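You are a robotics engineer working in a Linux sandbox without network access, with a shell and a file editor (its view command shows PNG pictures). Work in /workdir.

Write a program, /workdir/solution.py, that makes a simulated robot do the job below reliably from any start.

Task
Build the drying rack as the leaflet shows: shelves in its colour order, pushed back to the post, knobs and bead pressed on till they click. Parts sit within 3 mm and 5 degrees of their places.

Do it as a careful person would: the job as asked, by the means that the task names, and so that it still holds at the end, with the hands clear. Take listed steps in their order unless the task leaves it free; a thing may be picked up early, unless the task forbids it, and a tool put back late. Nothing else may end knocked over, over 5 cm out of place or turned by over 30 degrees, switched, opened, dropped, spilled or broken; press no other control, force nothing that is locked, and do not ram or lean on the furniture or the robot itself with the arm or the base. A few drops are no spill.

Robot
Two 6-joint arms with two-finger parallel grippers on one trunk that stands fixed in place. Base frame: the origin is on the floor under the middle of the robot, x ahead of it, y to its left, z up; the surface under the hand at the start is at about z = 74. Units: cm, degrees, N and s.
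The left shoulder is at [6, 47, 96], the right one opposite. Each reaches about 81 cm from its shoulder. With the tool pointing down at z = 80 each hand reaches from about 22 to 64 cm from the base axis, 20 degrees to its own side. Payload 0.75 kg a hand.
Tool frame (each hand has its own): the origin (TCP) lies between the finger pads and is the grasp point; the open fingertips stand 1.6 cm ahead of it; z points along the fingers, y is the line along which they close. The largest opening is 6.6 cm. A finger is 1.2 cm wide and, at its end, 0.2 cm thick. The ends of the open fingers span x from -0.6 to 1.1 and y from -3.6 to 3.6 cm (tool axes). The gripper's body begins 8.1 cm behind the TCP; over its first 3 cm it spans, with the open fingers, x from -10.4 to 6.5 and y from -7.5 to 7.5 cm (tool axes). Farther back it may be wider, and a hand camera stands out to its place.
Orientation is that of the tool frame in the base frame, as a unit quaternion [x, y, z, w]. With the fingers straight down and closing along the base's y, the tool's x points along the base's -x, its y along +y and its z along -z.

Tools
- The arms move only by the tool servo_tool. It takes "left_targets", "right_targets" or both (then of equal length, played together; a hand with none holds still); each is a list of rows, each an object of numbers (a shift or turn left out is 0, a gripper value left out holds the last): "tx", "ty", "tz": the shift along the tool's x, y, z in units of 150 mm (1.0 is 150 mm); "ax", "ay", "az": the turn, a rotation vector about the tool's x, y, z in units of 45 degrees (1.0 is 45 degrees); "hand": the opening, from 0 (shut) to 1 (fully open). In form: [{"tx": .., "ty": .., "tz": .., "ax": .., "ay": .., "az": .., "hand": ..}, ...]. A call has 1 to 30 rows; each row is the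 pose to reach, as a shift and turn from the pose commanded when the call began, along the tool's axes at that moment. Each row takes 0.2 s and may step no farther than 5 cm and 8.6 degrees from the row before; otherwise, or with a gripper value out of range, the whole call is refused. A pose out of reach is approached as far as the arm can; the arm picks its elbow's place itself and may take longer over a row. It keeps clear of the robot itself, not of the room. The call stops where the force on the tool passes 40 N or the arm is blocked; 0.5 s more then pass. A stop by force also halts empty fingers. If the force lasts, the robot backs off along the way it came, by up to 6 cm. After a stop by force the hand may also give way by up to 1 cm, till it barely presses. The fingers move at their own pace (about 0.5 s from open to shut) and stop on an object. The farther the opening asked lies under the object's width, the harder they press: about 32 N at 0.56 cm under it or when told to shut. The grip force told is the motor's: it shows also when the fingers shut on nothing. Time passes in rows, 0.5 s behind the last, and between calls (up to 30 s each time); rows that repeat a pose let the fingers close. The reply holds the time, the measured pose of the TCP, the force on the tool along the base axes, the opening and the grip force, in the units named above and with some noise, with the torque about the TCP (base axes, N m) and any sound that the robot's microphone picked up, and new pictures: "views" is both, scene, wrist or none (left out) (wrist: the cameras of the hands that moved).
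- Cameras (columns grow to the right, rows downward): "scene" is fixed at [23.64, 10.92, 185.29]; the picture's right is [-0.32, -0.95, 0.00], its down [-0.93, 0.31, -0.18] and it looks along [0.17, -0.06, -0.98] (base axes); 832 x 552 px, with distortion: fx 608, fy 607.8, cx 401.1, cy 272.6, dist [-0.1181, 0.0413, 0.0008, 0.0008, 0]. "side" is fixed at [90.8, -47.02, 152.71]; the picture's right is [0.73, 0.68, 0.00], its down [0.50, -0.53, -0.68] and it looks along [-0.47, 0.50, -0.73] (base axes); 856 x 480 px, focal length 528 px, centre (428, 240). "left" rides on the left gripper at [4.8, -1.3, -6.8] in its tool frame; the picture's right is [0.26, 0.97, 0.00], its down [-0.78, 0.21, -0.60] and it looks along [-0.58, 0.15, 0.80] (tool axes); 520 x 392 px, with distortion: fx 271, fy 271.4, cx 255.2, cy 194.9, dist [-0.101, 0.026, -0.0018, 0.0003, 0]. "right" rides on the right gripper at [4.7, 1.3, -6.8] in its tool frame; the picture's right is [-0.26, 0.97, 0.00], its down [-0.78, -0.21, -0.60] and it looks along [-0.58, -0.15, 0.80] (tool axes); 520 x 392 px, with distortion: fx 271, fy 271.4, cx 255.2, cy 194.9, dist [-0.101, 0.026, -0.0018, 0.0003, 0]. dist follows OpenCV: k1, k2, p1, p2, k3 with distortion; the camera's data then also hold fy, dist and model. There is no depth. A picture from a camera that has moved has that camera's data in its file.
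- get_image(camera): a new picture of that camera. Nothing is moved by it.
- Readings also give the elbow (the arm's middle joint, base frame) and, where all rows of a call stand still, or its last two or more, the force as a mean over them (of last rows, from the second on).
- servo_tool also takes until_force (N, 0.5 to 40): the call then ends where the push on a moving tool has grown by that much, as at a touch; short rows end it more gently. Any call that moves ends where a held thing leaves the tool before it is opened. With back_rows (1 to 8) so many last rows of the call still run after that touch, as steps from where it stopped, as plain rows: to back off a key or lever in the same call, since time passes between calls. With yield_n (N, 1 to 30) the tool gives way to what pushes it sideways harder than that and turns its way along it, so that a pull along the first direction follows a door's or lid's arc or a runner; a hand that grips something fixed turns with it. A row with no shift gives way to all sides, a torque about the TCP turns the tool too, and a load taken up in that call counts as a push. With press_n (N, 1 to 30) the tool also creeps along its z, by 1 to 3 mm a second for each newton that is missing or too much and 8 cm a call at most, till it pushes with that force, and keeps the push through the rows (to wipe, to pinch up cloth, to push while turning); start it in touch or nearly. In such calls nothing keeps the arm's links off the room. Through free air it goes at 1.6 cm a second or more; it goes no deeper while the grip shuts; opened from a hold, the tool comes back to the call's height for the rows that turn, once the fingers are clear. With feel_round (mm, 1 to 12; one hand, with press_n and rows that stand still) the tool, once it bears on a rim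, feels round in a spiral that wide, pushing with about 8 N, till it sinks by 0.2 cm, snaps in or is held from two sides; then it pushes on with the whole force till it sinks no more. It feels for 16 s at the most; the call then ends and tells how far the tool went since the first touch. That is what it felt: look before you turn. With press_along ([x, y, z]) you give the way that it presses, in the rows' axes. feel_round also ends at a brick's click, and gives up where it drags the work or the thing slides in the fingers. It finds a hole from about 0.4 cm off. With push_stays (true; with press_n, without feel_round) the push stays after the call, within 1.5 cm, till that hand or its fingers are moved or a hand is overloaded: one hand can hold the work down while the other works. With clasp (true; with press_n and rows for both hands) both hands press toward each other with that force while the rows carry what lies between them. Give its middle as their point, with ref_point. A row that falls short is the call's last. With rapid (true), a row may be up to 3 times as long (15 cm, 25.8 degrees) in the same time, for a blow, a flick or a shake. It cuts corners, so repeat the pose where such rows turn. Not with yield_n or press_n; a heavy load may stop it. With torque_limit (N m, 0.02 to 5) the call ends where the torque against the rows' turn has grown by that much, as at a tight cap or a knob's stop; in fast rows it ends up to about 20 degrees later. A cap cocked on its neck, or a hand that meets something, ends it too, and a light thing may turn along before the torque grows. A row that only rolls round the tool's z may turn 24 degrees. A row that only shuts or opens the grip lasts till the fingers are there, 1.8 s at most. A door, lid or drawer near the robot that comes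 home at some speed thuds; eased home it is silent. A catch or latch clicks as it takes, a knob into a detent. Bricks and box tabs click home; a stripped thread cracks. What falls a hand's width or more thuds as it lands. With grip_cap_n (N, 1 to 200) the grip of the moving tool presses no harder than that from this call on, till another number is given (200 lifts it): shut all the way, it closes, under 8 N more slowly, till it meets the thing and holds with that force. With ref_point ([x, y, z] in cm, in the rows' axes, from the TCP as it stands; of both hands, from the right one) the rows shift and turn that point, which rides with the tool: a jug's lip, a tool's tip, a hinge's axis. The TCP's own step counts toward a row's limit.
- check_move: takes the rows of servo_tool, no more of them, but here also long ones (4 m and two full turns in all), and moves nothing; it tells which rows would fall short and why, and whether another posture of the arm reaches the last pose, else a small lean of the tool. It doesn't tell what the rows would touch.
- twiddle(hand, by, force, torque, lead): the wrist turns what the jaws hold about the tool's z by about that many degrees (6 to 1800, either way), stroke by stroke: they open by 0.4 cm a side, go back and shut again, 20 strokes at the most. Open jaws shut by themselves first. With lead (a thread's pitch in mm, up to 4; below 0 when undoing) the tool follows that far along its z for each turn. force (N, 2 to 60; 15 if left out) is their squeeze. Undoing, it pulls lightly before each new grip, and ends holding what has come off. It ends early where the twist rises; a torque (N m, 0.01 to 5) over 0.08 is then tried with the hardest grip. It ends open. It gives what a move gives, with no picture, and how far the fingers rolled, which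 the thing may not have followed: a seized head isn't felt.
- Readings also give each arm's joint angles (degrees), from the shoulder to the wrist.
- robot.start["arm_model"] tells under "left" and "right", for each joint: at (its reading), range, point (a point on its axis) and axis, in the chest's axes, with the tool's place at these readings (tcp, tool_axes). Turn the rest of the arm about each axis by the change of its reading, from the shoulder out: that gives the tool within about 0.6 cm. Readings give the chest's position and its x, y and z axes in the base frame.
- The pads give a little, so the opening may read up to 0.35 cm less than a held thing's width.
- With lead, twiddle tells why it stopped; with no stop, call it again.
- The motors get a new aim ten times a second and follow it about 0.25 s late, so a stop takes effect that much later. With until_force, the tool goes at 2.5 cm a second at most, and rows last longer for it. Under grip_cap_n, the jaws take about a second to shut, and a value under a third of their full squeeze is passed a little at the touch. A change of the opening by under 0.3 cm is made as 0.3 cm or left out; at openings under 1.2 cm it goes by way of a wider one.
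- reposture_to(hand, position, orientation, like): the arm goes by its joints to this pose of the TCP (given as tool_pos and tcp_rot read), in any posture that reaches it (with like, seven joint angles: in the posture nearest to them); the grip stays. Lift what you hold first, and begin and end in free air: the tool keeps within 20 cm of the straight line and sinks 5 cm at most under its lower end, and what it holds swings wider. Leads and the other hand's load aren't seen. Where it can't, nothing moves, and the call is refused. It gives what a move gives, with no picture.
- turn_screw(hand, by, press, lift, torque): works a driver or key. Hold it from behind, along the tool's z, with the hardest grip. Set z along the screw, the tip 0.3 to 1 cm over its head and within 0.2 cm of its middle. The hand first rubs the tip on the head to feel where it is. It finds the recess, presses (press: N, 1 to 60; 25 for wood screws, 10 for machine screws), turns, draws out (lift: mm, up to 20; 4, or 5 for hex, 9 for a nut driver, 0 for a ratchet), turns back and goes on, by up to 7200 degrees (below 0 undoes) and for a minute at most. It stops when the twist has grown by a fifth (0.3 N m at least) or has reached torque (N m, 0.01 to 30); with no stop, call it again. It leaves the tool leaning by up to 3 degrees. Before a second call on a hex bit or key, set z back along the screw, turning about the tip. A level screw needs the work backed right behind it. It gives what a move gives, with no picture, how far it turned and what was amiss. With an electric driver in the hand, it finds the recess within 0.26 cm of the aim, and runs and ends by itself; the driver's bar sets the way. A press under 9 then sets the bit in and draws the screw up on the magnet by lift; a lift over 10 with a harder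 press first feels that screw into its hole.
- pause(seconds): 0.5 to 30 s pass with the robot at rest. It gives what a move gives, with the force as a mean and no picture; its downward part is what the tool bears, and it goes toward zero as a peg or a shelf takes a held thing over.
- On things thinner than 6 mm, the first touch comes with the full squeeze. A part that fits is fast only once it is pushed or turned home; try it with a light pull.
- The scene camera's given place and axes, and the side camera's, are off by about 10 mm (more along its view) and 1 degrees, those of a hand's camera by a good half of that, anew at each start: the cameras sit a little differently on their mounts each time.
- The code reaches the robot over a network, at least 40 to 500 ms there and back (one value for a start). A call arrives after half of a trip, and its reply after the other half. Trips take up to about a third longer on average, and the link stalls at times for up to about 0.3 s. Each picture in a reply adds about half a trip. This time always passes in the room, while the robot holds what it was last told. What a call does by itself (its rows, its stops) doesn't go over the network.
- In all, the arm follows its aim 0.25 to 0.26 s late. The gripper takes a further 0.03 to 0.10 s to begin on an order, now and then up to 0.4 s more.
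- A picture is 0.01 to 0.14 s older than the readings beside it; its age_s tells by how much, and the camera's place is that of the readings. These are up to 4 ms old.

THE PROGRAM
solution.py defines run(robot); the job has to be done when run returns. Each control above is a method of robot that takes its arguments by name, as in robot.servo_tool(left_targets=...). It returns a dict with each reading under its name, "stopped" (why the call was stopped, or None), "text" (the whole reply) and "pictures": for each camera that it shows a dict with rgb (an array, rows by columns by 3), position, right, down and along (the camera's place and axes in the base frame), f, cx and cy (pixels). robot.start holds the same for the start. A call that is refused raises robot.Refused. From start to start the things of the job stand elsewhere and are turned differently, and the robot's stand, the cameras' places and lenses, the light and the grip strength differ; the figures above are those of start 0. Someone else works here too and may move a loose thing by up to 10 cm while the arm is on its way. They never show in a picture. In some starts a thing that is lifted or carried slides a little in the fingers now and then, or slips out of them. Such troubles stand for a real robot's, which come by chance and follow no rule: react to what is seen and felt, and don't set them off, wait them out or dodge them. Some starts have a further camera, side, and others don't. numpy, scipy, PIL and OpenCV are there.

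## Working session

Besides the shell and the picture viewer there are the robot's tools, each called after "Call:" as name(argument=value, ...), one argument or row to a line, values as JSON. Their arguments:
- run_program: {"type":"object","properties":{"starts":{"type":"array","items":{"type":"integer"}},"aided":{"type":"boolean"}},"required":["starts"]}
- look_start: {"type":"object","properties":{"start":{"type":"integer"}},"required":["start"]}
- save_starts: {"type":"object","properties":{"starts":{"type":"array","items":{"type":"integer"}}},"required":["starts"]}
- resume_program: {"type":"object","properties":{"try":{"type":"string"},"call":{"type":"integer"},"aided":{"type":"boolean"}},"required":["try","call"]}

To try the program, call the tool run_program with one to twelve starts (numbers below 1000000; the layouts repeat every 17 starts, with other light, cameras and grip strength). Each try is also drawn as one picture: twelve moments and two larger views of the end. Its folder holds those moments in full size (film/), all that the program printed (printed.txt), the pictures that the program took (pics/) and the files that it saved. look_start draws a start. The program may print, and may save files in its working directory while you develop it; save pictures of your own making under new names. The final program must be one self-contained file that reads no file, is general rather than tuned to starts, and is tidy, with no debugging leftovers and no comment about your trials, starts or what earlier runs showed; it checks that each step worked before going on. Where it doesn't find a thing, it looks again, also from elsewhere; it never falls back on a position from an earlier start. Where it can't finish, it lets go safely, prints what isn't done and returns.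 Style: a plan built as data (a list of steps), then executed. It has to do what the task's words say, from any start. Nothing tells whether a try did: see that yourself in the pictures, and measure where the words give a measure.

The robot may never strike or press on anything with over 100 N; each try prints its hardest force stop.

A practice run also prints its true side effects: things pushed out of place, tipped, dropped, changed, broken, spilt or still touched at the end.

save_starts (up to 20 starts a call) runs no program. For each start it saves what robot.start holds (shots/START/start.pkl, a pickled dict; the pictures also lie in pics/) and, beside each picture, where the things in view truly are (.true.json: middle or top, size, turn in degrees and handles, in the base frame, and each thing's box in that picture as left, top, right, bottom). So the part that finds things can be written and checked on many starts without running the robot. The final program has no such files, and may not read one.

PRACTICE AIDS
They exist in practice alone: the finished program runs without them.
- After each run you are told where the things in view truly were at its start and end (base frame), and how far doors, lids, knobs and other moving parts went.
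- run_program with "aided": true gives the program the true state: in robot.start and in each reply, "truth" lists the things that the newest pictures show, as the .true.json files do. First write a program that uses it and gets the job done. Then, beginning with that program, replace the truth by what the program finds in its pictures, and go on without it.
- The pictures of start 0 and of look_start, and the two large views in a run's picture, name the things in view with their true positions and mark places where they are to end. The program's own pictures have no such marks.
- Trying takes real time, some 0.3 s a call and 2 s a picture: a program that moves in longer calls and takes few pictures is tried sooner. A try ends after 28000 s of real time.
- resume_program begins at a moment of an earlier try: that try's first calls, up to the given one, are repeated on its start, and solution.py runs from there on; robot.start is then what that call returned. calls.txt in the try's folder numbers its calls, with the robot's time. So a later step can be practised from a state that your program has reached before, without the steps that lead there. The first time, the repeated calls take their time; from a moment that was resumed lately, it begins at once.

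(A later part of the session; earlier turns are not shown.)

```bash
cd /workdir; cat src/m_rack.py
```

```text
# ---------------------------------------------------------- building the rack

SWAY = 0.6
SAG = 0.08
SHY = 0.09
STROKE = 1.1 * np.array([1, 1, 0.75, 0.55, 0.35, 0.16, 0])
PECK_RADII = (0.1, 0.17, 0.27, 0.12, 0.38)
WIGGLE = np.r_[np.linspace(0.08, 0.26, 14), 0.13, 0]
BASE_FRONT = (0, -BASE[1], -0.9)
PIVOTED = spread((0.03, 0.005, 0.03), (0.1, 2, 0.1))
LOOSE = {"yoke": spread((0.7, 0.05, 0.5), (0.7, 1.5, 0.7)), "rod": spread((1.2, 0.1, 0.2), (0.7, 3, 0.7)),
         "shelf": spread((0.08, 1.0, 0.15), (3, 0.7, 0.7))}
NUDGED = {"base": spread((0.03, 0.03, 0.005), (0.03, 0.03, 0.15)), "yoke": spread((0.2, 0.02, 0.02), 0.1),
          "rod": spread((0.1, 0.04, 0.03), 0.2), "shelf": spread((0.03, 0.1, 0.03), (0.5, 0.1, 0.3))}


@dataclass
class Gate:
    """An opening that a part's nose has to find, so far short of the seat, and where it is checked on its way on.

    The opening is made of the edges within reach of a point of the parent.
    A firm rim bears pressing; another may give way so far at a touch.
    """
    short: float
    stops: tuple
    middle: tuple
    reach: tuple
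    firm: bool = False
    give: float = 0.0


@dataclass
class Seat:
    """Where a part belongs: its pose on its parent, and the way along which its nose goes in.

    The other hand's camera looks at the sights, along the sight way. If the part ends short,
    it is pushed at its tail. What slides is held up, with its nose down.
    """
    parent: str
    pose: np.ndarray
    way: np.ndarray
    nose: tuple
    tail: tuple
    gates: list
    sights: list
    sight_way: tuple
    standoff: float = 3.0
    slides: bool = False

    def before(self, short):
        """The part's pose on its parent so far short of the seat."""
        T = moved(self.pose, -self.way * short)
        if self.slides and short > 0:
            nose = shift(*self.nose)
            T = moved(T, EZ * min(0.55, short * 0.5)) @ nose @ turn(EX, -min(6.0, short) * DEG) @ inv(nose)
        return T

    def shorts(self):
        first = self.gates[0].short
        return [0, first / 3, first / 1.5, first, first + self.standoff]


def panel_seat(side):
    x = side * SLOT_X
    return Seat("base", shift(x, SLOT_Y, 0), -EZ, (0, 0, -TENON), (0, 0, EAR_TOP),
                [Gate(TENON, (TENON - 0.5, -0.1), (x, SLOT_Y, 0), (0.8, 3.4, 0.1), True)],
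                [(x, -3.8, 0), (x, 2.2, 0), (x, -6.3, 3), (x, 4.7, 3), (x, -6.3, 9), (0, -7.6, 0)], (side * 0.7, 0.7, -0.6))


def shelf_seat(level):
    z = RAILS[level]
    return Seat("base", shift(0, POST_Y - POST[0] - SHELF_HALF, z), EY, (0, SHELF_HALF, 0), (0, TONGUE_END, 0.2),
                [Gate(11.4, (10.2, 7.5, 4, 1, 0.04), (0, -6.3, z + 1), (7, 1.5, 3))],
                [(x, y, z + 1.6) for y in (-6.6, -10) for x in (-5, 5)], (0, 0.6, -0.8), 1.6, True)


def knob_seat(colour):
    peg = PEG_TOP - SHELF_HIGH
    return Seat(colour + " shelf", shift(0, PEG_Y, SHELF_HIGH + KNOB[1]), -EZ, (0, 0, -KNOB[1]), (0, -0.25, KNOB[1]),
                [Gate(peg, (peg - 0.45,), (0, PEG_Y, 1), (2, 2, 2), give=0.35)],
                [(0, PEG_Y, PEG_TOP + 0.1), (-1.7, PEG_Y, 1), (1.7, PEG_Y, 1), (-4, -SHELF_HALF, 1), (4, -SHELF_HALF, 1)],
                (0, 0.5, -0.4), 2.2)


ROD_HIGH = EAR_HOLE - PANEL_TOP - PLATE
EARS = np.array([(x, y, EAR_TOP) for y in (-1.7, 1.7) for x in (-SLOT_X, SLOT_X)])
SEATS = {
    "left panel": panel_seat(-1),
    "right panel": panel_seat(1),
    "post": Seat("base", shift(0, POST_Y, -POST_DEPTH), -EZ, (0, 0, 0), (0, 0, POST[1]),
                 [Gate(POST_DEPTH, (POST_DEPTH - 0.45, 0.1), (0, POST_Y, 0), (1, 1, 0.1), True)],
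                 [(0, POST_Y, 0), (0, POST_Y, 3), (0, POST_Y, 7)], (0, 0.7, -0.7)),
    "yoke": Seat("base", shift(0, SLOT_Y, PANEL_TOP + PLATE), -EZ, (0, 0, -PLATE), (0, 0, PLATE),
                 [Gate(EAR_TOP - PANEL_TOP, (4.3, 3.2, 0), (0, SLOT_Y, EAR_TOP), (8, 2, 3.5))],
                 [*EARS + [0, SLOT_Y, -1.5], *[(x, -3.4, EAR_TOP + 1.2) for x in (-8, 0, 8)]], (0.3, 1, -0.35)),
    "rod": Seat("yoke", frame((-SLOT_X - PLATE, 0, ROD_HIGH), EX, EZ), EX, (0, 0, ROD_LENGTH), (0, 0, -ROD_HEAD),
                [Gate(ROD_LENGTH, (14.1, 13.0, 8.5, 4.2), (-SLOT_X, 0, ROD_HIGH), (1, 2, 2)),
                 Gate(ROD_LENGTH - 2 * SLOT_X, (1.9, 0.7), (SLOT_X, 0, ROD_HIGH), (1, 2, 2))],
                [*[(x, -0.5, ROD_HIGH) for x in (-8.6, -10, -13, 0, 4)], *EARS - EZ * PANEL_TOP, (-8, -2.6, 0), (8, -2.6, 0)],
                (0.3, 0.9, -0.3), 2.5),
    "bead": Seat("rod", shift(z=ROD_LENGTH - ROD_TIP + BEAD[1]), -EZ, (0, 0, -BEAD[1]), (0, 0, BEAD[1]),
                 [Gate(ROD_TIP, (ROD_TIP - 0.7,), (0, 0, ROD_LENGTH), (0.6, 0.6, 1.6))],
                 [(0, 0, ROD_LENGTH + z) for z in (0.3, 1.5, -3)], (0.1, 0.9, -0.3), 2.5),
}
BETWEEN_HANDS = Boxes.of((-5, 5, -12, 12, EAR_TOP + 2, 45))


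class Builder(Seeker):
    """The steps of the leaflet."""

    def __init__(self, robot):
        super().__init__(robot)
        self.seats, self.colours, self.clicked, self.heavy = dict(SEATS), (), set(), set()
        self.sites, self.engaged, self.misses = None, None, {name: [] for name in KINDS}

    def take_order(self):
        """Give each shelf the seat that the leaflet shows it in."""
        self.colours = self.read_leaflet()
        for level, colour in enumerate(self.colours):
            self.seats[colour + " shelf"], self.seats[colour + " knob"] = shelf_seat(level), knob_seat(colour)

    # The base

    def base_boxes(self, places):
        return KINDS["base"].boxes.at([self.base_at(p) for p in places])

    def base_room(self, places, without=()):
        """How clear the base is of everything else on the table at each (x, y, yaw)."""
        others = [self.boxes(n) for n in self.things() if n not in ("base", *without) and not self.belief.holder(n)]
        return self.base_boxes(places).room(Boxes.join(others))

    def in_the_way(self, *places):
        """The shelves and knobs that lie where the base is to go."""
        boxes = self.base_boxes(places)
        return [name for name in self.things() if name in COLOURED and boxes.room(self.boxes(name)).min() < 0.7]

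    @staticmethod
    def base_at(place):
        return flat(place[0], place[1], TABLE + BASE[2], place[2])

    def in_rack(self, name, short=0.0):
        """The pose that a part is to have on the base."""
        return np.eye(4) if name == "base" else self.in_rack(self.seats[name].parent) @ self.seats[name].before(short)

    def effort(self, place, names, limit):
        """How hard it is to fit some parts to a base at this place, reckoned up to a limit."""
        total, base, order, away = 0.0, self.base_at(place), list(self.seats), self.in_the_way(place)
        for name in names:
            if total >= limit:
                break
            done = ["base"] + order[:order.index(name)]
            rack = [KINDS[other].boxes.at(base @ self.in_rack(other)) for other in done]
            path = [base @ self.in_rack(name, d) for d in self.seats[name].shorts()[::2]]
            putting = taking = self.options(name, path, more=rack, without=done + away)
            if putting and name not in away:
                taking = self.options(name, lifted(self.belief.pose(name)), more=rack, without=done + away)
            ways = [taking[key][0] + putting[key][0] for key in taking if key in putting]
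            if taking and name not in SOCKETS:
                ways.append(AWKWARD + sum(min(cost for cost, _ in found.values()) for found in (taking, putting)))
            total += min(ways, default=AWKWARD * (4 if putting else 8)) * (2 if name == "post" else 1)
        return total

    def push_effort(self, place):
        """How hard it is to push the base back from a place."""
        base = self.base_at(place)
        tools = moved(pokes(base[:3, 1], OPEN)[0], apply(base, BASE_FRONT))
        lines = np.stack([moved(tools, -3.0 * base[:3, 1]), tools], 1)
        uprights = [KINDS[name].boxes.at(base @ self.in_rack(name)) for name in SOCKETS]
        spaces = [self.space(hand, OPEN, without=["base", *SOCKETS, *COLOURED], more=uprights, alone=True) for hand in SIDE]
        return 0.5 + 0.3 * min(self.rate(space, lines).min() for space in spaces)

    def best_sites(self, heavy):
        """Where the base best stands, with its front toward the robot: while it takes its uprights, and from then on.

        Of the things that may lie in its way, those in heavy cannot be moved.
        """
        light = set(COLOURED) - heavy
        places = np.array([(x, y, FACING + a * DEG) for x in np.arange(42, 55, 1.5) for y in np.arange(-18, 18.1, 1.5)
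                           for a in range(-24, 25, 8)])
        places = places[self.base_room(places, light) > 1.0]
        if not len(places):
            raise Trouble("there is no room for the base")
        x, y, yaw = places.T
        costs = ((x - 44) / 5) ** 2 + ((y - 1) / 8) ** 2 + ((yaw - FACING) / (20 * DEG)) ** 2
        least, best = np.inf, None
        for cost, last in sorted(zip(costs, places), key=lambda item: item[0])[:150]:
            cost += self.effort(last, ["yoke", "rod"] + [colour + " shelf" for colour in self.colours], least - cost)
            for nearer in (0, 4, 7, 10):
                first = last - nearer * heading(last[2] + np.pi / 2)
                if cost < least and self.base_room([first], light)[0] > 1.0:
                    total = cost + 2.5 * len(self.in_the_way(*self.lane(first, last)))
                    total += self.push_effort(first) + 3 * max(1.8 - self.base_room([last], light)[0], 0) if nearer else 0
                    total += self.effort(first, list(SOCKETS)[::-1], least - total)
                    if total < least:
                        least, best = total, (first, last)
        trace("note", "site cost %.1f nearer %.0f %s" % (least, norm(best[0] - best[1]), self.in_the_way(*self.lane(*best))))
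        return best

    @staticmethod
    def lane(first, last):
        """Places of the base that cover its way from one site to the other, and the fingers that push it."""
        return [first, last] + ([first + 3 * unit(first - last)] if norm(first - last) else [])

    def clear_sites(self):
        """Choose where the base is to stand, and move what lies there."""
        for hold in list(self.holds.values()):
            self.put_aside(hold)
        self.sites = self.best_sites(self.heavy)
        self.reserved = self.base_boxes(self.lane(*self.sites)).columns(1.0)
        for name in self.in_the_way(*self.lane(*self.sites)):
            self.heavy.add(name)
            self.locate(name)
            self.move_away(name)

    def base_path(self, site):
        """Poses along which the base can slide and turn to the site."""
        T = self.belief.pose("base")
        start = np.r_[T[:2, 3], site[2] + wrap(yaw_of(T) - site[2])]
        middle = np.mean([self.belief.pose(hand + " board")[1, 3] for hand in SIDE])
        nodes = [start, site] + [np.array([x, middle + dy, yaw]) for x in np.arange(39, 55, 3.0)
                                 for dy in (-1.5, 0, 1.5) for yaw in (start[2], site[2])]
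        least = min(0.7, self.base_room([start])[0] - 0.1)

        def length(a, b):
            return norm((a - b) * [1, 1, 9]) + 0.5 + max(0, a[0] + b[0] - 88) * abs(a[2] - b[2])

        def between(a, b):
            count = int(norm((a - b) * [1, 1, 14]) / 1.2) + 1
            return [a + (b - a) * (k + 1) / count for k in range(count)]

        for need in (max(least, 0.7), least, least - 0.5):
            path = shortest_path([[length(a, b) for a in nodes] for b in nodes],
                                 lambda i, j: self.base_room(between(nodes[i], nodes[j])).min() >= need)
            if path:
                return [self.base_at(p) for i, j in zip(path, path[1:]) for p in between(nodes[i], nodes[j])]
        raise Trouble("there is no room to turn the base")

    def square_base(self, within=0.9):
        """Slide the base, by one of its slots, to its first site."""
        if self.sites is None or self.base_room(self.sites).min() < 0:
            self.clear_sites()
        site = self.sites[0]
        trace("note", "site %s" % site)
        for _ in range(7):
            now = self.belief.pose("base")
            cm, angle = gap(now, self.base_at(site))
            if cm < within and angle < 4.4 * DEG * within:
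                return
            path, best, within = self.base_path(site), None, 0.9
            for hand in self.free_hands(now[:3, 3]):
                space = self.space(hand, 3.0, without=["base"], alone=True)
                for grip in KINDS["base"].grips:
                    tools = np.array([now] + path) @ grip.tool
                    postures, good = line_postures(hand, np.stack([backed(tools, HOVER), tools], 1).reshape(-1, 4, 4))
                    good = np.logical_and.accumulate(good & (space.room(postures) > 0))
                    count = good.sum() // 2 - 1
                    if count > 0:
                        worth = 10 * count / len(path) - grip.cost - 0.3 * strain(postures[good]).max()
                        if best is None or worth > best[0]:
                            best = worth, count, Hold("base", hand, grip, np.eye(4), np.eye(4))
            if best is None:
                raise Trouble("no hand can move the base")
            _, count, hold = best
            trace("note", "drag %s %d/%d cost %.2f" % (hold.hand, count, len(path), hold.grip.cost))
            self.drag(hold, path[:count])
        raise Trouble("the base did not come to its site")

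    def drag(self, hold, path):
        """Slide the base along a path. It may twist in the fingers, which are set square to it again to let go."""
        hand = hold.hand
        self.make_way(hand, [T @ hold.grip.tool for T in path[::4] + path[-1:]])
        self.take(hold)
        poses = [moved(T @ inv(self.belief.local["base"]), EZ * 0.1) for T in path]
        self.arms.run(hand, self.arms.readings(hand, poses), free=False)
        self.arms.line(hand, poses[-1], free=False)
        self.belief.loosen("base", self.eyes.in_fingers("base", spread(0.3, 6)))
        self.belief.attach("base", None)
        self.belief.assume(None, "base", path[-1], FLAT)
        self.eyes.look(hand, "base")
        self.arms.line(hand, self.belief.pose("base") @ hold.grip.tool, 0.4, free=False)
        self.let_go(hold)
        self.belief.loosen("base", spread((0.3, 0.3, 0.1), (1, 1, 3)))
        self.belief.assume(None, "base", path[-1], FLAT)
        self.arms.grip(hand, OPEN)
        if not self.eyes.look(hand, "base"):
            raise Missing("base")

    def push_base(self):
        """Push the base back to its last site, where there is room before it for the shelves. Open fingers keep it square."""
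        site = self.base_at(self.sites[1])
        way = site[:3, 1]
        for _ in range(4):
            if way @ (site - self.belief.pose("base"))[:3, 3] < 0.9:
                self.reserved = Boxes.of()
                return
            hand, tip = self.touch("base", BASE_FRONT, way)
< truncated lines 297-495 >
...old) < short + 0.25:
                    return True
                if self.short(hold) > gate.short - (0.35 if attempt else 0.1) or self.sway(hold.name) > 0.6:
                    return False
        return self.short(hold) < short + 0.6

    def feel_rim(self, hold, gate, camera):
        """A nose that is held up by a rim tells how high the rim is, which a camera cannot tell from how far it is."""
        belief, seat = self.belief, self.seats[hold.name]
        error = self.short(hold) - gate.short
        if 0.12 < error < 0.45:
            sight = unit(belief.pose(camera + " camera", seat.parent)[:3, 3] - gate.middle)
            belief.loosen("mouth", np.pad(np.outer(sight, sight) + 0.3 * np.outer(seat.way, seat.way), (0, 3)) * error ** 2)
            row = seat.way @ lever(belief.pose(hold.hand, "mouth")[:3, :3] @ self.nose(hold)
                                   + (belief.pose(hold.hand, "mouth") - belief.pose("nose", "mouth"))[:3, 3])[:3]
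            belief.learn("mouth", "nose", np.outer(row, row) / 0.06 ** 2, row * error / 0.06 ** 2)
            trace("note", "rim %.2f -> %.2f" % (error, self.short(hold) - gate.short))

    def insert(self, hold, cameras):
        """Take the part in by sight; where its nose meets a rim, it is drawn back and tried a little aside."""
        for number, gate in enumerate(self.seats[hold.name].gates):
            if number:
                self.focus(hold, gate)
                self.sight(hold, cameras, details=["mouth"])
            misses = self.misses[hold.name]
            for aside in pecks(PECK_RADII[len(misses) % len(PECK_RADII)]) + (0, SAG * self.is_level(hold.name)):
                trace("note", "peck %s %.1f %s mouth %s" % (hold.name, gate.short, aside, self.belief.local["mouth"][:3, 3]))
                self.aim(hold, gate, aside, cameras)
                if self.sway(hold.name) > 0.7:
                    raise Missing("base", "has been pushed away")
                inside = (all(self.advance(hold, gate, short, aside, cameras) for short in gate.stops)
                          or self.short(hold) < min(gate.stops[-1] + (1.0 if gate.firm else 0.55), gate.short - 0.6))
                if inside and (not is_small(hold.name) or self.beside(hold) < 0.35):
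                    break
                if gate.firm:
                    self.feel_rim(hold, gate, cameras[-1])
                    if self.space(hold.hand, hold.grip.width, alone=True).room([self.arms.posture(hold.hand)])[0] < -0.2:
                        raise Trouble("the %s has turned in the fingers" % hold.name)
            else:
                misses.append(self.belief.pose(cameras[-1] + " camera")[:3, 3])
                raise Trouble("the %s does not go in" % hold.name)
        if self.sway(hold.name) > 0.2:
            self.along(hold, self.short(hold) + np.linspace(0, min(self.sway(hold.name) + 0.2, 1.0), 6)[1:])
            self.sight(hold, cameras)

    def leave(self, hold, cameras, pressed=False):
        """Let go of a part in its seat, and see how it sits. Under a pressed part the seat has given way, and comes back."""
        name, seat, belief, self.engaged = hold.name, self.seats[hold.name], self.belief, None
        belief.local[name] = belief.pose(seat.parent, hold.hand) @ seat.before(0.15) if pressed else belief.local[name] @ inv(hold.put)
        self.eyes.slack[name] = LOOSE.get(name.split()[-1], spread(0.05 + 0.7 * np.abs(seat.way), 1.5))
        self.let_go(hold, seat.parent)
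        belief.loosen(name, spread(0.15, 0.5))
        belief.assume(seat.parent, name, seat.pose, self.eyes.slack[name] + spread(5 * np.abs(seat.way), 0))
        self.inspect(name, cameras)

    def inspect(self, name, cameras, enough=all):
        """See how a part sits in its seat. Of a small one it is the click that tells."""
        seat = self.seats[name]
        marks = self.marks(name)
        self.belief.loosen(name, spread(0.03 + 0.3 * np.abs(seat.way), 0.5))
        seen = [name in self.eyes.look(camera, *marks, name) for camera in cameras]
        trace("seat", name, offset(seat.pose, self.belief.local[name]))
        if not enough(seen) and not is_small(name):
            raise Missing(name)

    def guesses(self, camera, view, name):
        """A part that was left in its seat may also be anywhere along its way in."""
        found = super().guesses(camera, view, name)
        if self.placed(name) and not is_small(name):
            way, droop = self.way(name), np.cross(EZ, self.way(name)) * 6 * DEG
            for short in np.arange(0, self.seats[name].gates[0].short, 1.0):
                found += [(0.5, nudge(self.seated(name), np.r_[-way * short, droop * k]))
                          for k in ((-1, 0, 1) if self.is_level(name) else (0,))]
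        return found

    def find(self, name):
        """Look for a thing. A part that is still on its way in stays with its parent, as does a small one that lies nowhere else."""
        if not self.placed(name):
            return super().find(name)
        seat = self.seats[name]
        try:
            super().find(name)
        except Trouble:
            if not is_small(name):
                raise
            self.belief.put(name, seat.before(0.3), spread(0.2, 3), seat.parent)
        d = offset(self.seated(name), self.belief.pose(name))
        if norm(np.cross(self.way(name), d[:3])) < 2 and norm(d[3:]) < 15 * DEG and not (is_small(name) and norm(d[:3]) > 2):
            self.belief.attach(name, seat.parent)
            if not self.stuck(name):
                self.belief.assume(seat.parent, name, seat.pose, spread(0.1 + 50 * np.abs(seat.way), 1.5))

    def lack(self, name):
        """How far a part that has been let go is short of its seat."""
        seat = self.seats[name]
        return float(seat.way @ (seat.pose - self.belief.local[name])[:3, 3])

    def push_home(self, name, within=0.25):
        """Push a part on with the fingertips until it is no more than a little short of its seat."""
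        seat = self.seats[name]
        for extra in (0, 0.2, 0.5, 0.9):
            if self.lack(name) < within:
                return
            for hold in list(self.holds.values()):
                self.put_aside(hold)
            depth = self.lack(name) - SHY * seat.slides
            hand, _ = self.touch(name, seat.tail, self.way(name), depth=depth + extra)
            self.draw_back(hand, self.way(name))
            self.belief.local[name] = moved(self.belief.local[name], seat.way * depth)
            self.inspect(name, [hand])
        if self.lack(name) > 0.28:
            raise Trouble("the %s does not go home" % name)

    def placed(self, name):
        return name in self.seats and self.belief.parent.get(name) == self.seats[name].parent

    def stuck(self, name):
        """Whether a part that has been let go is too far out to be pushed home."""
        gates = self.seats[name].gates
        return self.lack(name) > (gates[0].short - 0.4 if len(gates) == 1 else gates[-1].short - 1.2)

    def fit(self, name):
        """Take a part and put it into its seat."""
        if not any(map(self.placed, self.seats)):
            self.square_base(2.5)
        if not self.placed(name) or self.stuck(name):
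            hold = self.fetch(name)
            cameras = self.bring(hold)
            self.insert(hold, cameras)
            self.leave(hold, cameras)
        self.push_home(name)
        if not self.is_level(name):
            self.join(name)

    def join(self, name):
        """A part that cannot shift in its seat is seen as one with its parent from now on."""
        seat = self.seats[name]
        self.eyes.joined.setdefault(seat.parent, {})[name] = seat.pose
        self.belief.loosen(name, spread(0.1, 0.5))
        self.belief.assume(seat.parent, name, seat.pose, spread(0.02, 0.1))

    # Parts that click on

    def press(self, name, points, most, course=None):
        """Press a part on harder and harder until there is a click.

        Of the points that ride with the tools, the first presses and goes along the course; a second one holds against it.
        """
        arms, way, first = self.arms, self.way(name), next(iter(points))
        course = way if course is None else course
        goals = {hand: arms.tool(hand) for hand in points}
        trims = {hand: np.zeros(6) for hand in points}
        aims = {hand: self.belief.joints[hand] for hand in points}
        start, clicks, sunk = goals[first], arms.clicks, 0.0
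        for newtons in np.arange(2, most + 1, 2):
            paths = {}
            goals[first] = moved(start, course * sunk / (course @ way))
            for hand, point in points.items():
                trims[hand] += 0.6 * offset(arms.tool(hand), goals[hand])
                aim = arms.readings(hand, [nudge(goals[hand], trims[hand])], point)[0]
                aim = aim + arms.strained(hand, aim, point, way * newtons * (1 if hand == first else -1))
                paths[hand], aims[hand] = list(np.linspace(aims[hand], aim, 4)[1:]), aim
            reply = arms.play(paths, free=False)
            sunk = -way @ arms.miss(first, start, points[first])
            trace("press", self, sunk, newtons, goals)
            if arms.clicks > clicks or sunk > (2.6 if len(points) == 1 else 1.4) or any(
                    norm(reply[hand + "_contact_force"]) > 35 for hand in points):
                break
        arms.play({hand: list(np.linspace(aims[hand], self.belief.joints[hand], 7)[1:]) for hand in points}, free=False)

    def clicks_home(self, name, action):
        """Do something to a part that is not yet fast, and note whether it has clicked."""
        clicks = self.arms.clicks
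        try:
            if name not in self.clicked:
                action()
        finally:
            if self.arms.clicks > clicks:
                self.clicked.add(name)

    def fit_bead(self):
        """Press the bead onto the rod, whose head the left hand holds against it."""
        apart, way = [BETWEEN_HANDS.at(self.belief.pose("base"))], self.way("bead")

        def back_rod():
            depth = self.lack("rod") - 0.05
            points = dict([self.touch("rod", self.seats["rod"].tail, -way, ["left"], apart, depth)])
            self.belief.local["rod"] = moved(self.belief.local["rod"], self.seats["rod"].way * max(depth, 0))
            return points

        def put_on():
            hold = self.fetch("bead", ["right"], apart)
            self.aim(hold, self.seats["bead"].gates[0], (0, 0), self.bring(hold))
            backing = back_rod()
            self.insert(hold, ["right"])
            self.press("bead", {"right": self.nose(hold), **backing}, 4)
            self.leave(hold, ["right"])
            self.draw_back("left", -way)

        def press_end():
            backing = back_rod()
            _, tip = self.touch("bead", self.seats["bead"].tail, way, ["right"], apart)
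            self.press("bead", {"right": tip, **backing}, 30)
            self.draw_back("right", way)
            self.draw_back("left", -way)

        self.fit("rod")
        self.eyes.slack["rod"] = spread((0.25, 0.1, 0.2), (0.7, 3, 0.7))
        for action in (press_end,) if self.placed("bead") else (put_on, press_end):
            self.clicks_home("bead", action)
            self.inspect("rod", ["left"])
        if "bead" not in self.clicked:
            raise Missing("bead", "has not clicked")
        self.join("bead")
        self.push_home("rod", 0.15)
        self.join("yoke")

    def fit_shelf(self, level):
        self.fit(self.colours[level] + " shelf")

    def fit_knob(self, level):
        """Press a knob onto its shelf, which tips forward under it and is pushed back to the post afterwards."""
        name, shelf = self.colours[level] + " knob", self.colours[level] + " shelf"

        def put_on():
            hold = self.fetch(name)
            cameras = self.bring(hold)
            self.insert(hold, cameras)
            self.press(name, {hold.hand: self.nose(hold)}, 14)
            self.leave(hold, cameras, True)
            self.inspect(shelf, cameras)

        def press_top():
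            way = self.way(name)
            hand, tip = self.touch(name, self.seats[name].tail, way)
            self.press(name, {hand: tip}, 30, way - 0.45 * self.way(shelf))
            self.draw_back(hand, way)
            self.inspect(shelf, [hand])

        self.fit(shelf)
        if not self.placed(name):
            self.clicks_home(name, put_on)
        self.clicks_home(name, press_top)
        self.push_home(shelf)
        if name not in self.clicked:
            raise Missing(name, "has not clicked")
        self.join(name)

    # The finished rack

    def pull_back(self, name):
        """Draw a shelf that has gone too far and tips the post back to its seat; False if the fingers cannot get at it."""
        options, arms, way = self.options(name, [self.belief.pose(name)]), self.arms, self.way(name)
        if not options:
            return False
        hand, number = min(options, key=lambda key: options[key][0])
        hold = Hold(name, hand, KINDS[name].grips[number], np.eye(4), np.eye(4))
        self.pinch(hold)
        back = self.lack(name) - SHY
        arms.creep(hand, moved(arms.tool(hand), way * back), FINGERTIP, 0.1, SHY)
        self.belief.local[name] = moved(self.belief.local[name], self.seats[name].way * back)
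        arms.line(hand, arms.tool(hand), free=False)
        self.withdraw(hold)
        arms.grip(hand, OPEN)
        return True

    def measure(self, names):
        """See from both sides of the rack how some parts sit."""
        base, cameras = self.belief.pose("base"), []
        self.belief.loosen("base", spread((0.3, 0.3, 0.01), (0.03, 0.03, 1)))
        for hand, side in SIDE.items():
            sights = [(-side * x, y, z) for x, y, z in ((1.7, -11, 2), (1.7, -11, 12), (7.5, -1, 18), (5, -6, 6))]
            if self.watch(hand, apply(base, sights), 22, base[:3, :3] @ (side, 0.7, -0.5)) and self.eyes.look(hand, "base"):
                cameras.append(hand)
        if not cameras:
            raise Missing("base")
        for name in names:
            self.inspect(name, cameras, any)

    def check(self, level):
        """Look the rack over, and set right what has shifted. The lower a shelf is, the more it tips the post by going too far."""
        shelves = {colour + " shelf": min((z + POST_DEPTH) / 10, 1) for colour, z in zip(self.colours, RAILS[:level + 1])}
        for within in (0.17, 0.19, 0.21, 0.23, 0.26):
            self.measure([*shelves, "rod"])
            wrong = [name for name in (*shelves, "rod") if abs(self.lack(name)) > within]
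            pulled = [name for name in shelves if self.lack(name) < -within * shelves[name] and self.pull_back(name)]
            if not wrong and not pulled:
                return
            for name in wrong:
                self.push_home(name, within)
        raise Trouble("parts do not stay in their places")
```

```bash
cd /workdir; cat src/l_seek.py src/n_job.py
```

```text
# ------------------------------------------------------- looking for things

LOOKOUTS = [(x, y * side, TABLE) for y in (14, 44) for x in (40, 60) for side in SIDE.values()]
GUESSED = spread((0.4, 0.4, 0.6), (3, 3, 2.5))
LIES = [np.eye(3)] + [about(2, yaw * DEG) @ about(0, tilt * DEG) for tilt, step in ((22, 60), (90, 15))
                      for yaw in range(0, 360 if tilt < 90 else 180, step)]


class Seeker(Hands):
    """Finds things: at the start, and when they have been moved or have fallen."""

    def __init__(self, robot):
        super().__init__(robot)
        self.overhead = [camera for camera in ("scene", "side") if camera in robot.start["pictures"]]
        self.decoys, self.lost, self.unexamined = [], set(), set()

    def free_hands(self, point):
        """The hands that hold nothing, the nearest to a point first."""
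        return sorted((hand for hand in SIDE if not self.held(hand)), key=lambda hand: norm(point - shoulder(hand)))

    def stand_aside(self):
        for hand in self.free_hands(np.zeros(3)):
            self.rest(hand, ASIDE)

    def approach(self, points, far, way=None):
        """Bring some hand's camera to where it sees the points, and tell which."""
        for hand in self.free_hands(np.reshape(points, (-1, 3)).mean(0)):
            self.make_way(hand, [pose(np.reshape(points, (-1, 3)).mean(0) + EZ * far / 2, UPSIDE_DOWN[:3, :3])])
            if self.watch(hand, points, far, way):
                return hand
        return None

    def pictures(self, *places):
        """Pictures to search: from above with the arms aside, then from the hands, over some places and all about."""
        for camera in self.overhead * 2:
            self.stand_aside()
            yield camera, self.eyes.picture(camera)
        for place in (*places, *LOOKOUTS):
            hand = self.approach(np.array(place), 28, -EZ)
            if hand:
                yield hand, self.eyes.picture(hand)

    def guesses(self, camera, view, name):
        """Where a picture may show a thing that lies about: how likely each pose is, and the pose."""
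        eye, kind = self.belief.pose(camera + " camera"), KINDS[name]
        if name == "leaflet":
            return [(1.0, sweep_leaflet(view, eye))]
        if name in BOARDS:
            found = sweep_outline(view, eye, name, np.eye(4), (FACING - 0.5, FACING + 0.5), 6)
            return [(score, moved(T, EZ * TABLE)) for score, T in found if T[1, 3] * SIDE[name.split()[0]] > 0]
        if is_small(name):
            found = sweep_colour(view, eye, name, 8)
        else:
            flip = shift(*kind.shape.centre) @ turn(EX if name == "rod" else EZ, np.pi) @ shift(*-kind.shape.centre)
            found = [(score, T @ other) for rest in kind.rests for score, T in sweep_outline(view, eye, name, rest, (0, 2 * np.pi), 4)
                     for other in ([np.eye(4), flip] if name in ("base", "rod", *COLOURED) else [np.eye(4)])]
            if name in HOLDERS:
                found.append((0.4, moved(self.belief.pose(HOLDERS[name][0]) @ HOLDERS[name][1], -EZ * (TABLE + BOARD))))
        others = Boxes.join(self.boxes(n) for n in self.things() if n not in BOARDS and not self.belief.rides(n, name)
                            and (not is_small(name) or n == "leaflet" or n.split()[0] == name.split()[0]))
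        kept = []
        for score, T in found:
            place = apply(T, kind.shape.centre) * [1, 1, 0]
            place[2] = self.ground(place)
            if not others.hides(eye[:3, 3], place[None], 0.3 * is_small(name))[0]:
                score -= 0.5 * sum(norm((place - decoy)[:2]) < 2.0 for other, decoy in self.decoys if other == name)
                kept.append((score - 0.5 * self.clutter.hides(eye[:3, 3], place[None], 2.0)[0], moved(T, EZ * place[2])))
        return kept

    def spot(self, camera, view, name, least=0.15):
        """Search a picture for a thing, and take it into the belief if it is there."""
        belief, eye = self.belief, camera + " camera"
        found, back, known = self.guesses(camera, view, name), inv(belief.pose(eye)), name in belief.local
        if not is_small(name):
            axes, (shape, screens) = twice(back[:3, :3]), self.eyes.model(camera, name)
            cov = axes @ GUESSED @ axes.T * (6 if name == "leaflet" else 1)
            found += [(0.4, belief.pose(name))] if known else []
            fits = [(score, fit_shape(view, shape, back @ T, cov, screens)) for score, T in found]
            found = [(score * 0.5 + match.support - 0.65 + 0.3 * ("shelf" in name and tongue_shows(view, name, match.pose)),
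                      belief.pose(eye) @ match.pose) for score, match in fits
                     if match is not None and match.support > SURE and len(match.points) > 30 and score > 0.15]
        score, T = max(found, key=lambda item: item[0], default=(-np.inf, None))
        trace("spot", camera, name, sorted([round(float(s), 2) for s, _ in found])[::-1][:3], T)
        if score < least * is_small(name):
            return False
        belief.put(name, back @ T, spread(0.5, 1) if is_small(name) else spread(1.0, 2), eye)
        belief.attach(name, None)
        if name in ("base", "leaflet", *BOARDS):
            level = flat(*T[:2, 3], TABLE + KINDS[name].rests[0][2, 3], yaw_of(T))
            belief.assume(None, name, level, FLAT * (25 if name == "leaflet" else 1))
        elif "shelf" in name and T[2, 3] < TABLE + 2:
            under = self.ground(apply(T, KINDS[name].shape.corners))
            level = flat(*T[:2, 3], under.max(), yaw_of(T))
            belief.assume(None, name, level, spread((50, 50, 0.08), (1, 1, 500)) * (36 if known else 9 if np.ptp(under) else 1))
        if is_small(name):
            self.unexamined.add(name)
        else:
            self.eyes.see(camera, view, name)
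        return True

    def find(self, name):
        """Look for a thing until it is found, first where it last was."""
        last = [apply(self.belief.pose(name), KINDS[name].shape.centre)[:2].tolist() + [TABLE]] if name in self.belief.local else []
        for camera, view in self.pictures(*last):
            if self.spot(camera, view, name) and (self.examine(name) if is_small(name) else not last or self.confirm(name)):
                return
        raise Trouble("the %s cannot be found" % name)

    def locate(self, name):
        """Make sure of how a thing lies, if it has not been seen yet or only from afar. It is no clutter itself."""
        if name not in self.belief.local or (name in self.unexamined and not self.examine(name)):
            self.find(name)
        self.clutter = self.clutter[self.clutter.room(self.boxes(name)) > 1.5]

    def confirm(self, name):
        """Look at a thing from near by; False if it is not there."""
        T, shape = self.belief.pose(name), KINDS[name].shape
        hand = name not in ("leaflet", *BOARDS) and self.approach(apply(T, shape.corners[::len(shape.corners) // 6]), 24)
        if hand and self.eyes.verdicts(hand, name)[name] is False:
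            self.decoys.append((name, apply(T, shape.centre)))
            return False
        return True

    def survey(self):
        """See where everything is. Knobs that are hidden now are looked for when their turn comes."""
        belief = self.belief
        self.stand_aside()
        view = self.eyes.picture("scene")
        hidden = [name for name in (*BOARDS, "leaflet", "base", *[colour + " shelf" for colour in COLOURS])
                  if not self.spot("scene", view, name)]
        for name in hidden:
            self.find(name)
        for name, (board, T) in HOLDERS.items():
            belief.put(name, T, spread((0.15, 0.15, 0.05), (0.5, 0.5, 1.5)), board)
            belief.attach(name, None)
        for name in HOLDERS:
            if not is_small(name) and self.eyes.see("scene", view, name) is False:
                belief.loosen(name, SHIFTED)
        self.note_clutter(view)
        for colour in COLOURS:
            self.spot("scene", view, colour + " knob", 0.55)
        self.fixed = [FURNITURE]
        for hand in SIDE:
            if self.watch(hand, apply(belief.pose("base"), KINDS["base"].shape.corners[::3]), 26):
                self.eyes.look(hand, "base", hand + " board")
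            self.rest(hand)

    def review(self):
        """The loose things that a picture from above shows to be gone from their places."""
        self.stand_aside()
        view = self.eyes.picture("scene")
        return [name for name in self.things() if self.belief.parent[name] is None and name != "leaflet"
                and not is_small(name) and "panel" not in name and self.eyes.see("scene", view, name) is False]

    def note_clutter(self, view):
        """Mind what else lies on the table, beyond the boards."""
        eye = self.belief.pose("scene camera")
        places = clutter_in(view, eye)
        left, right = [self.belief.pose(board)[1, 3] for board in BOARDS]
        known = Boxes.join([self.boxes(name) for name in self.things()] + [self.arm(hand) for hand in SIDE])
        places = places[~known.hides(eye[:3, 3], places, 2.0) & (np.abs(places[:, 0] - 55) < 26)
                        & ((places[:, 1] > left + BOARD_HALF[0] + 2) | (places[:, 1] < right - BOARD_HALF[0] - 2))]
        places = places[(np.linalg.norm(places[:, None] - places, axis=2) < 6).sum(1) > 2]
        self.clutter = Boxes.of(*[(x - 2, x + 2, y - 2, y + 2, TABLE, TABLE + 9) for x, y, _ in places])

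    def read_leaflet(self):
        """The colours of the shelves from the lowest up."""
        for camera in (*self.overhead, *SIDE):
            if camera in SIDE:
                T = self.belief.pose("leaflet") @ LEANING
                self.rest(OTHER[camera])
                self.watch(camera, apply(T, ICONS), 32, -T[:3, 2])
            view = self.eyes.picture(camera)
            if self.eyes.see(camera, view, "leaflet"):
                order = colour_order(view, self.belief.pose("leaflet", camera + " camera"))
                if order:
                    return order
        raise Trouble("the leaflet cannot be read")

    def close_up(self, name, way):
        """Look at a small round part from near by: for each way that it may lie, how well that fits, and the fit."""
        belief, middle = self.belief, self.belief.pose(name)[:3, 3]
        hand = self.approach(middle + np.array([(0, 0, 0.9), (1, 0, 0), (-1, 0, 0), (0, 1, 0), (0, -1, 0)]), 16, way)
        if not hand:
            return None
        view, eye = self.eyes.picture(hand), hand + " camera"
        self.eyes.see(hand, view, min(BOARDS, key=lambda board: norm(belief.pose(board)[:3, 3] - middle)))
        spots = [T[:3, 3] + EZ * TABLE for score, T in sweep_colour(view, belief.pose(eye), name, 4) if score > 0.2]
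        middle = min(spots, key=lambda spot: norm(spot - middle), default=None)
        if middle is None or norm(middle - belief.pose(name)[:3, 3]) > 5:
            return None
        back, screens = inv(belief.pose(eye)), self.eyes.screens(hand, [name])
        sight = middle + EZ * 0.4 - belief.pose(eye)[:3, 3]
        middle = middle + EZ * 0.4 + sight / sight[2] * (self.ground(middle) - TABLE - 0.3)
        fits = [fit_shape(view, KINDS[name].shape, back @ pose(middle, R), spread(0.3, 5), screens, 2) for R in LIES]
        scores = np.array([(m.support - 0.004 * m.cost + overlap(view, name, m.pose)) / 2 if m else 0 for m in fits])
        trace("note", "fits %s" % scores)
        return (hand, view, scores, fits) if scores.max() > 0.62 else None

    def examine(self, name):
        """See how a small round part lies and at which end its hole is; False if it is not there."""
        belief, looks, way = self.belief, [], -EZ
        axes = np.array(LIES)[:, :, 2]
        for attempt in range(4):
            look = self.close_up(name, way)
            if not look and not looks:
                self.decoys.append((name, belief.pose(name)[:3, 3]))
                return False
            looks += [look] if look else []
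            scores = np.sum([scores for _, _, scores, _ in looks], axis=0) + 0.04 * (axes[:, 2] > 0.99)
            best = scores.argmax()
            slants = [unit(inv(fits[best].pose)[:3, 3])[2] if fits[best] else 0 for *_, fits in looks]
            clearest = np.abs(slants).argmax()
            _, view, _, fits = looks[clearest]
            flip = UPSIDE_DOWN if hole_shows(view, name, fits[best].pose) == (slants[clearest] > 0) else np.eye(4)
            if look and look[3][best]:
                hand, view, _, fits = look
                belief.put(name, fits[best].pose @ flip, spread(0.4, 5), hand + " camera")
                belief.attach(name, None)
                self.settle(name)
                self.eyes.see(hand, view, name)
            lead = scores[best] - scores[np.abs(axes @ axes[best]) < 0.75].max()
            trace("note", "lie %d lead %.2f slant %.2f" % (best, lead, slants[clearest]))
            if abs(slants[clearest]) > 0.55 and lead > 0.05:
                break
            outward = unit((belief.pose(name)[:3, 3] - shoulder(looks[0][0])) * [1, 1, 0])
            level = axes[best] * np.sign(axes[best] @ outward) if axes[best][2] < 0.5 else outward
            way = 3 * unit(level * (-1) ** attempt - 0.8 * EZ)
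        self.unexamined.discard(name)
        return True

    def settle(self, name):
        """Take it that a small round part lies on the table or a board, unless it is seen well above them."""
        T = self.belief.pose(name)
        upright = abs(T[2, 2]) > 0.7
        rest = self.ground(T[:3, 3]) + KINDS[name].shape.corners[:, 2 if upright else 0].max()
        if T[2, 3] < rest + 1.3:
            level = frame(np.r_[T[:2, 3], rest], EZ * np.sign(T[2, 2]) if upright else T[:3, 2] * [1, 1, 0], T[:3, 1] + 1e-6)
            tilted = gap(T, level)[1] > 12 * DEG
            self.belief.assume(None, name, level, spread((50, 50, 0.3), (8, 8, 500)) if tilted else spread((50, 50, 0.15), (2, 2, 500)))
# ------------------------------------------------------------------- the job

ATTEMPTS = 10


class Worker(Builder):
    """Carries out steps, and after a trouble gets to where the step can be tried again."""

    def perform(self, step):
        """Try a step until it is done; the last trouble is returned if it cannot be."""
        trouble, self.latest = None, None
        for attempt in range(ATTEMPTS):
            try:
                if trouble:
                    self.recover(trouble, attempt)
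                step.action(self, *step.arguments)
                return None
            except Trouble as new:
                trouble = new
                print("%s: %s" % (step.text, trouble))
                trace("trouble", trouble)
        return trouble

    def recover(self, trouble, attempt):
        """Free the hands, and find again what has fallen or been moved. Every third time, start with a new hold."""
        if isinstance(trouble, Missing):
            self.lost.add(trouble.name)
        if self.latest and attempt > 1:
            self.failed.append(self.latest)
        if attempt > 2:
            self.clutter = Boxes.of()
        for hand in self.free_hands(np.zeros(3)):
            self.venture(self.retreat, hand)
        for hold in list(self.holds.values()):
            self.rescue(hold, hold.name not in SOCKETS and (attempt % 3 == 0 or bool(self.lost - {"base"})))
        if self.lost:
            self.lost.update(self.review())
        for name in sorted(self.lost, key=lambda name: (name not in BOARDS, name != "base")):
            self.find(name)
            self.lost.remove(name)

    def retreat(self, hand):
        """Draw an empty hand back from whatever it is close to."""
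        if self.space(hand, self.arms.opening[hand]).room([self.arms.posture(hand)])[0] < 1.0:
            self.arms.grip(hand, self.arms.opening[hand] + 0.6)
            self.arms.line(hand, backed(self.arms.tool(hand), HOVER * 0.75), 1.0, free=False)
        self.arms.grip(hand, OPEN)

    def rescue(self, hold, put_down):
        """See what has become of a held thing, draw it out of its seat, and put it down if that is wanted."""
        name, hand, belief = hold.name, hold.hand, self.belief
        if name in self.clicked:
            return self.leave(hold, [hand], True)
        gone = self.arms.grip(hand, 0) < min(0.5, hold.grip.width - 0.4)
        if gone or name == "base":
            inside = self.engaged and self.short(hold) < self.seats[name].gates[0].short
            self.engaged = None
            self.let_go(hold, self.seats[name].parent if inside else None)
            self.arms.grip(hand, OPEN)
            self.lost.add(name)
            return
        if self.engaged:
            self.engaged = None
            self.draw_out(hold)
        belief.loosen(name, self.eyes.in_fingers(name, SLIPPED * 2))
        if not self.eyes.look(hand, name) or put_down:
            self.put_aside(hold)

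    @staticmethod
    def venture(action, *arguments):
        """Do something that can be done without."""
        try:
            action(*arguments)
        except Trouble as trouble:
            print("while getting clear: %s" % trouble)

    def give_up(self):
        """Let go safely, and take the hands away."""
        for hold in list(self.holds.values()):
            self.venture(self.rescue, hold, True)
        for hand in self.free_hands(np.zeros(3)):
            self.venture(self.retreat, hand)
            self.venture(self.rest, hand, ASIDE)


@dataclass
class Step:
    text: str
    action: object
    arguments: tuple = ()


PLAN = [
    Step("look over the table", Worker.survey),
    Step("read the leaflet", Worker.take_order),
    Step("set the base straight", Worker.square_base),
    *[Step("fit the " + name, Worker.fit, (name,)) for name in ("left panel", "right panel", "post")],
    Step("push the base back", Worker.push_base),
    *[Step("fit the " + name, Worker.fit, (name,)) for name in ("yoke", "rod")],
    Step("press the bead on", Worker.fit_bead),
    Step("make room for the shelves", Worker.push_base),
    *[step for level in range(len(RAILS)) for step in (Step("slide shelf %d in" % (level + 1), Worker.fit_shelf, (level,)),
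                                                       Step("press knob %d on" % (level + 1), Worker.fit_knob, (level,)),
                                                       Step("check the rack up to shelf %d" % (level + 1), Worker.check, (level,)))],
    Step("take the hands away", Worker.stand_aside),
]


def run(robot):
    worker = Worker(robot)
    for number, step in enumerate(PLAN):
        if worker.perform(step):
            worker.give_up()
            print("Not done: " + "; ".join(left.text for left in PLAN[number:]))
            return
    print("The rack is built.")
```

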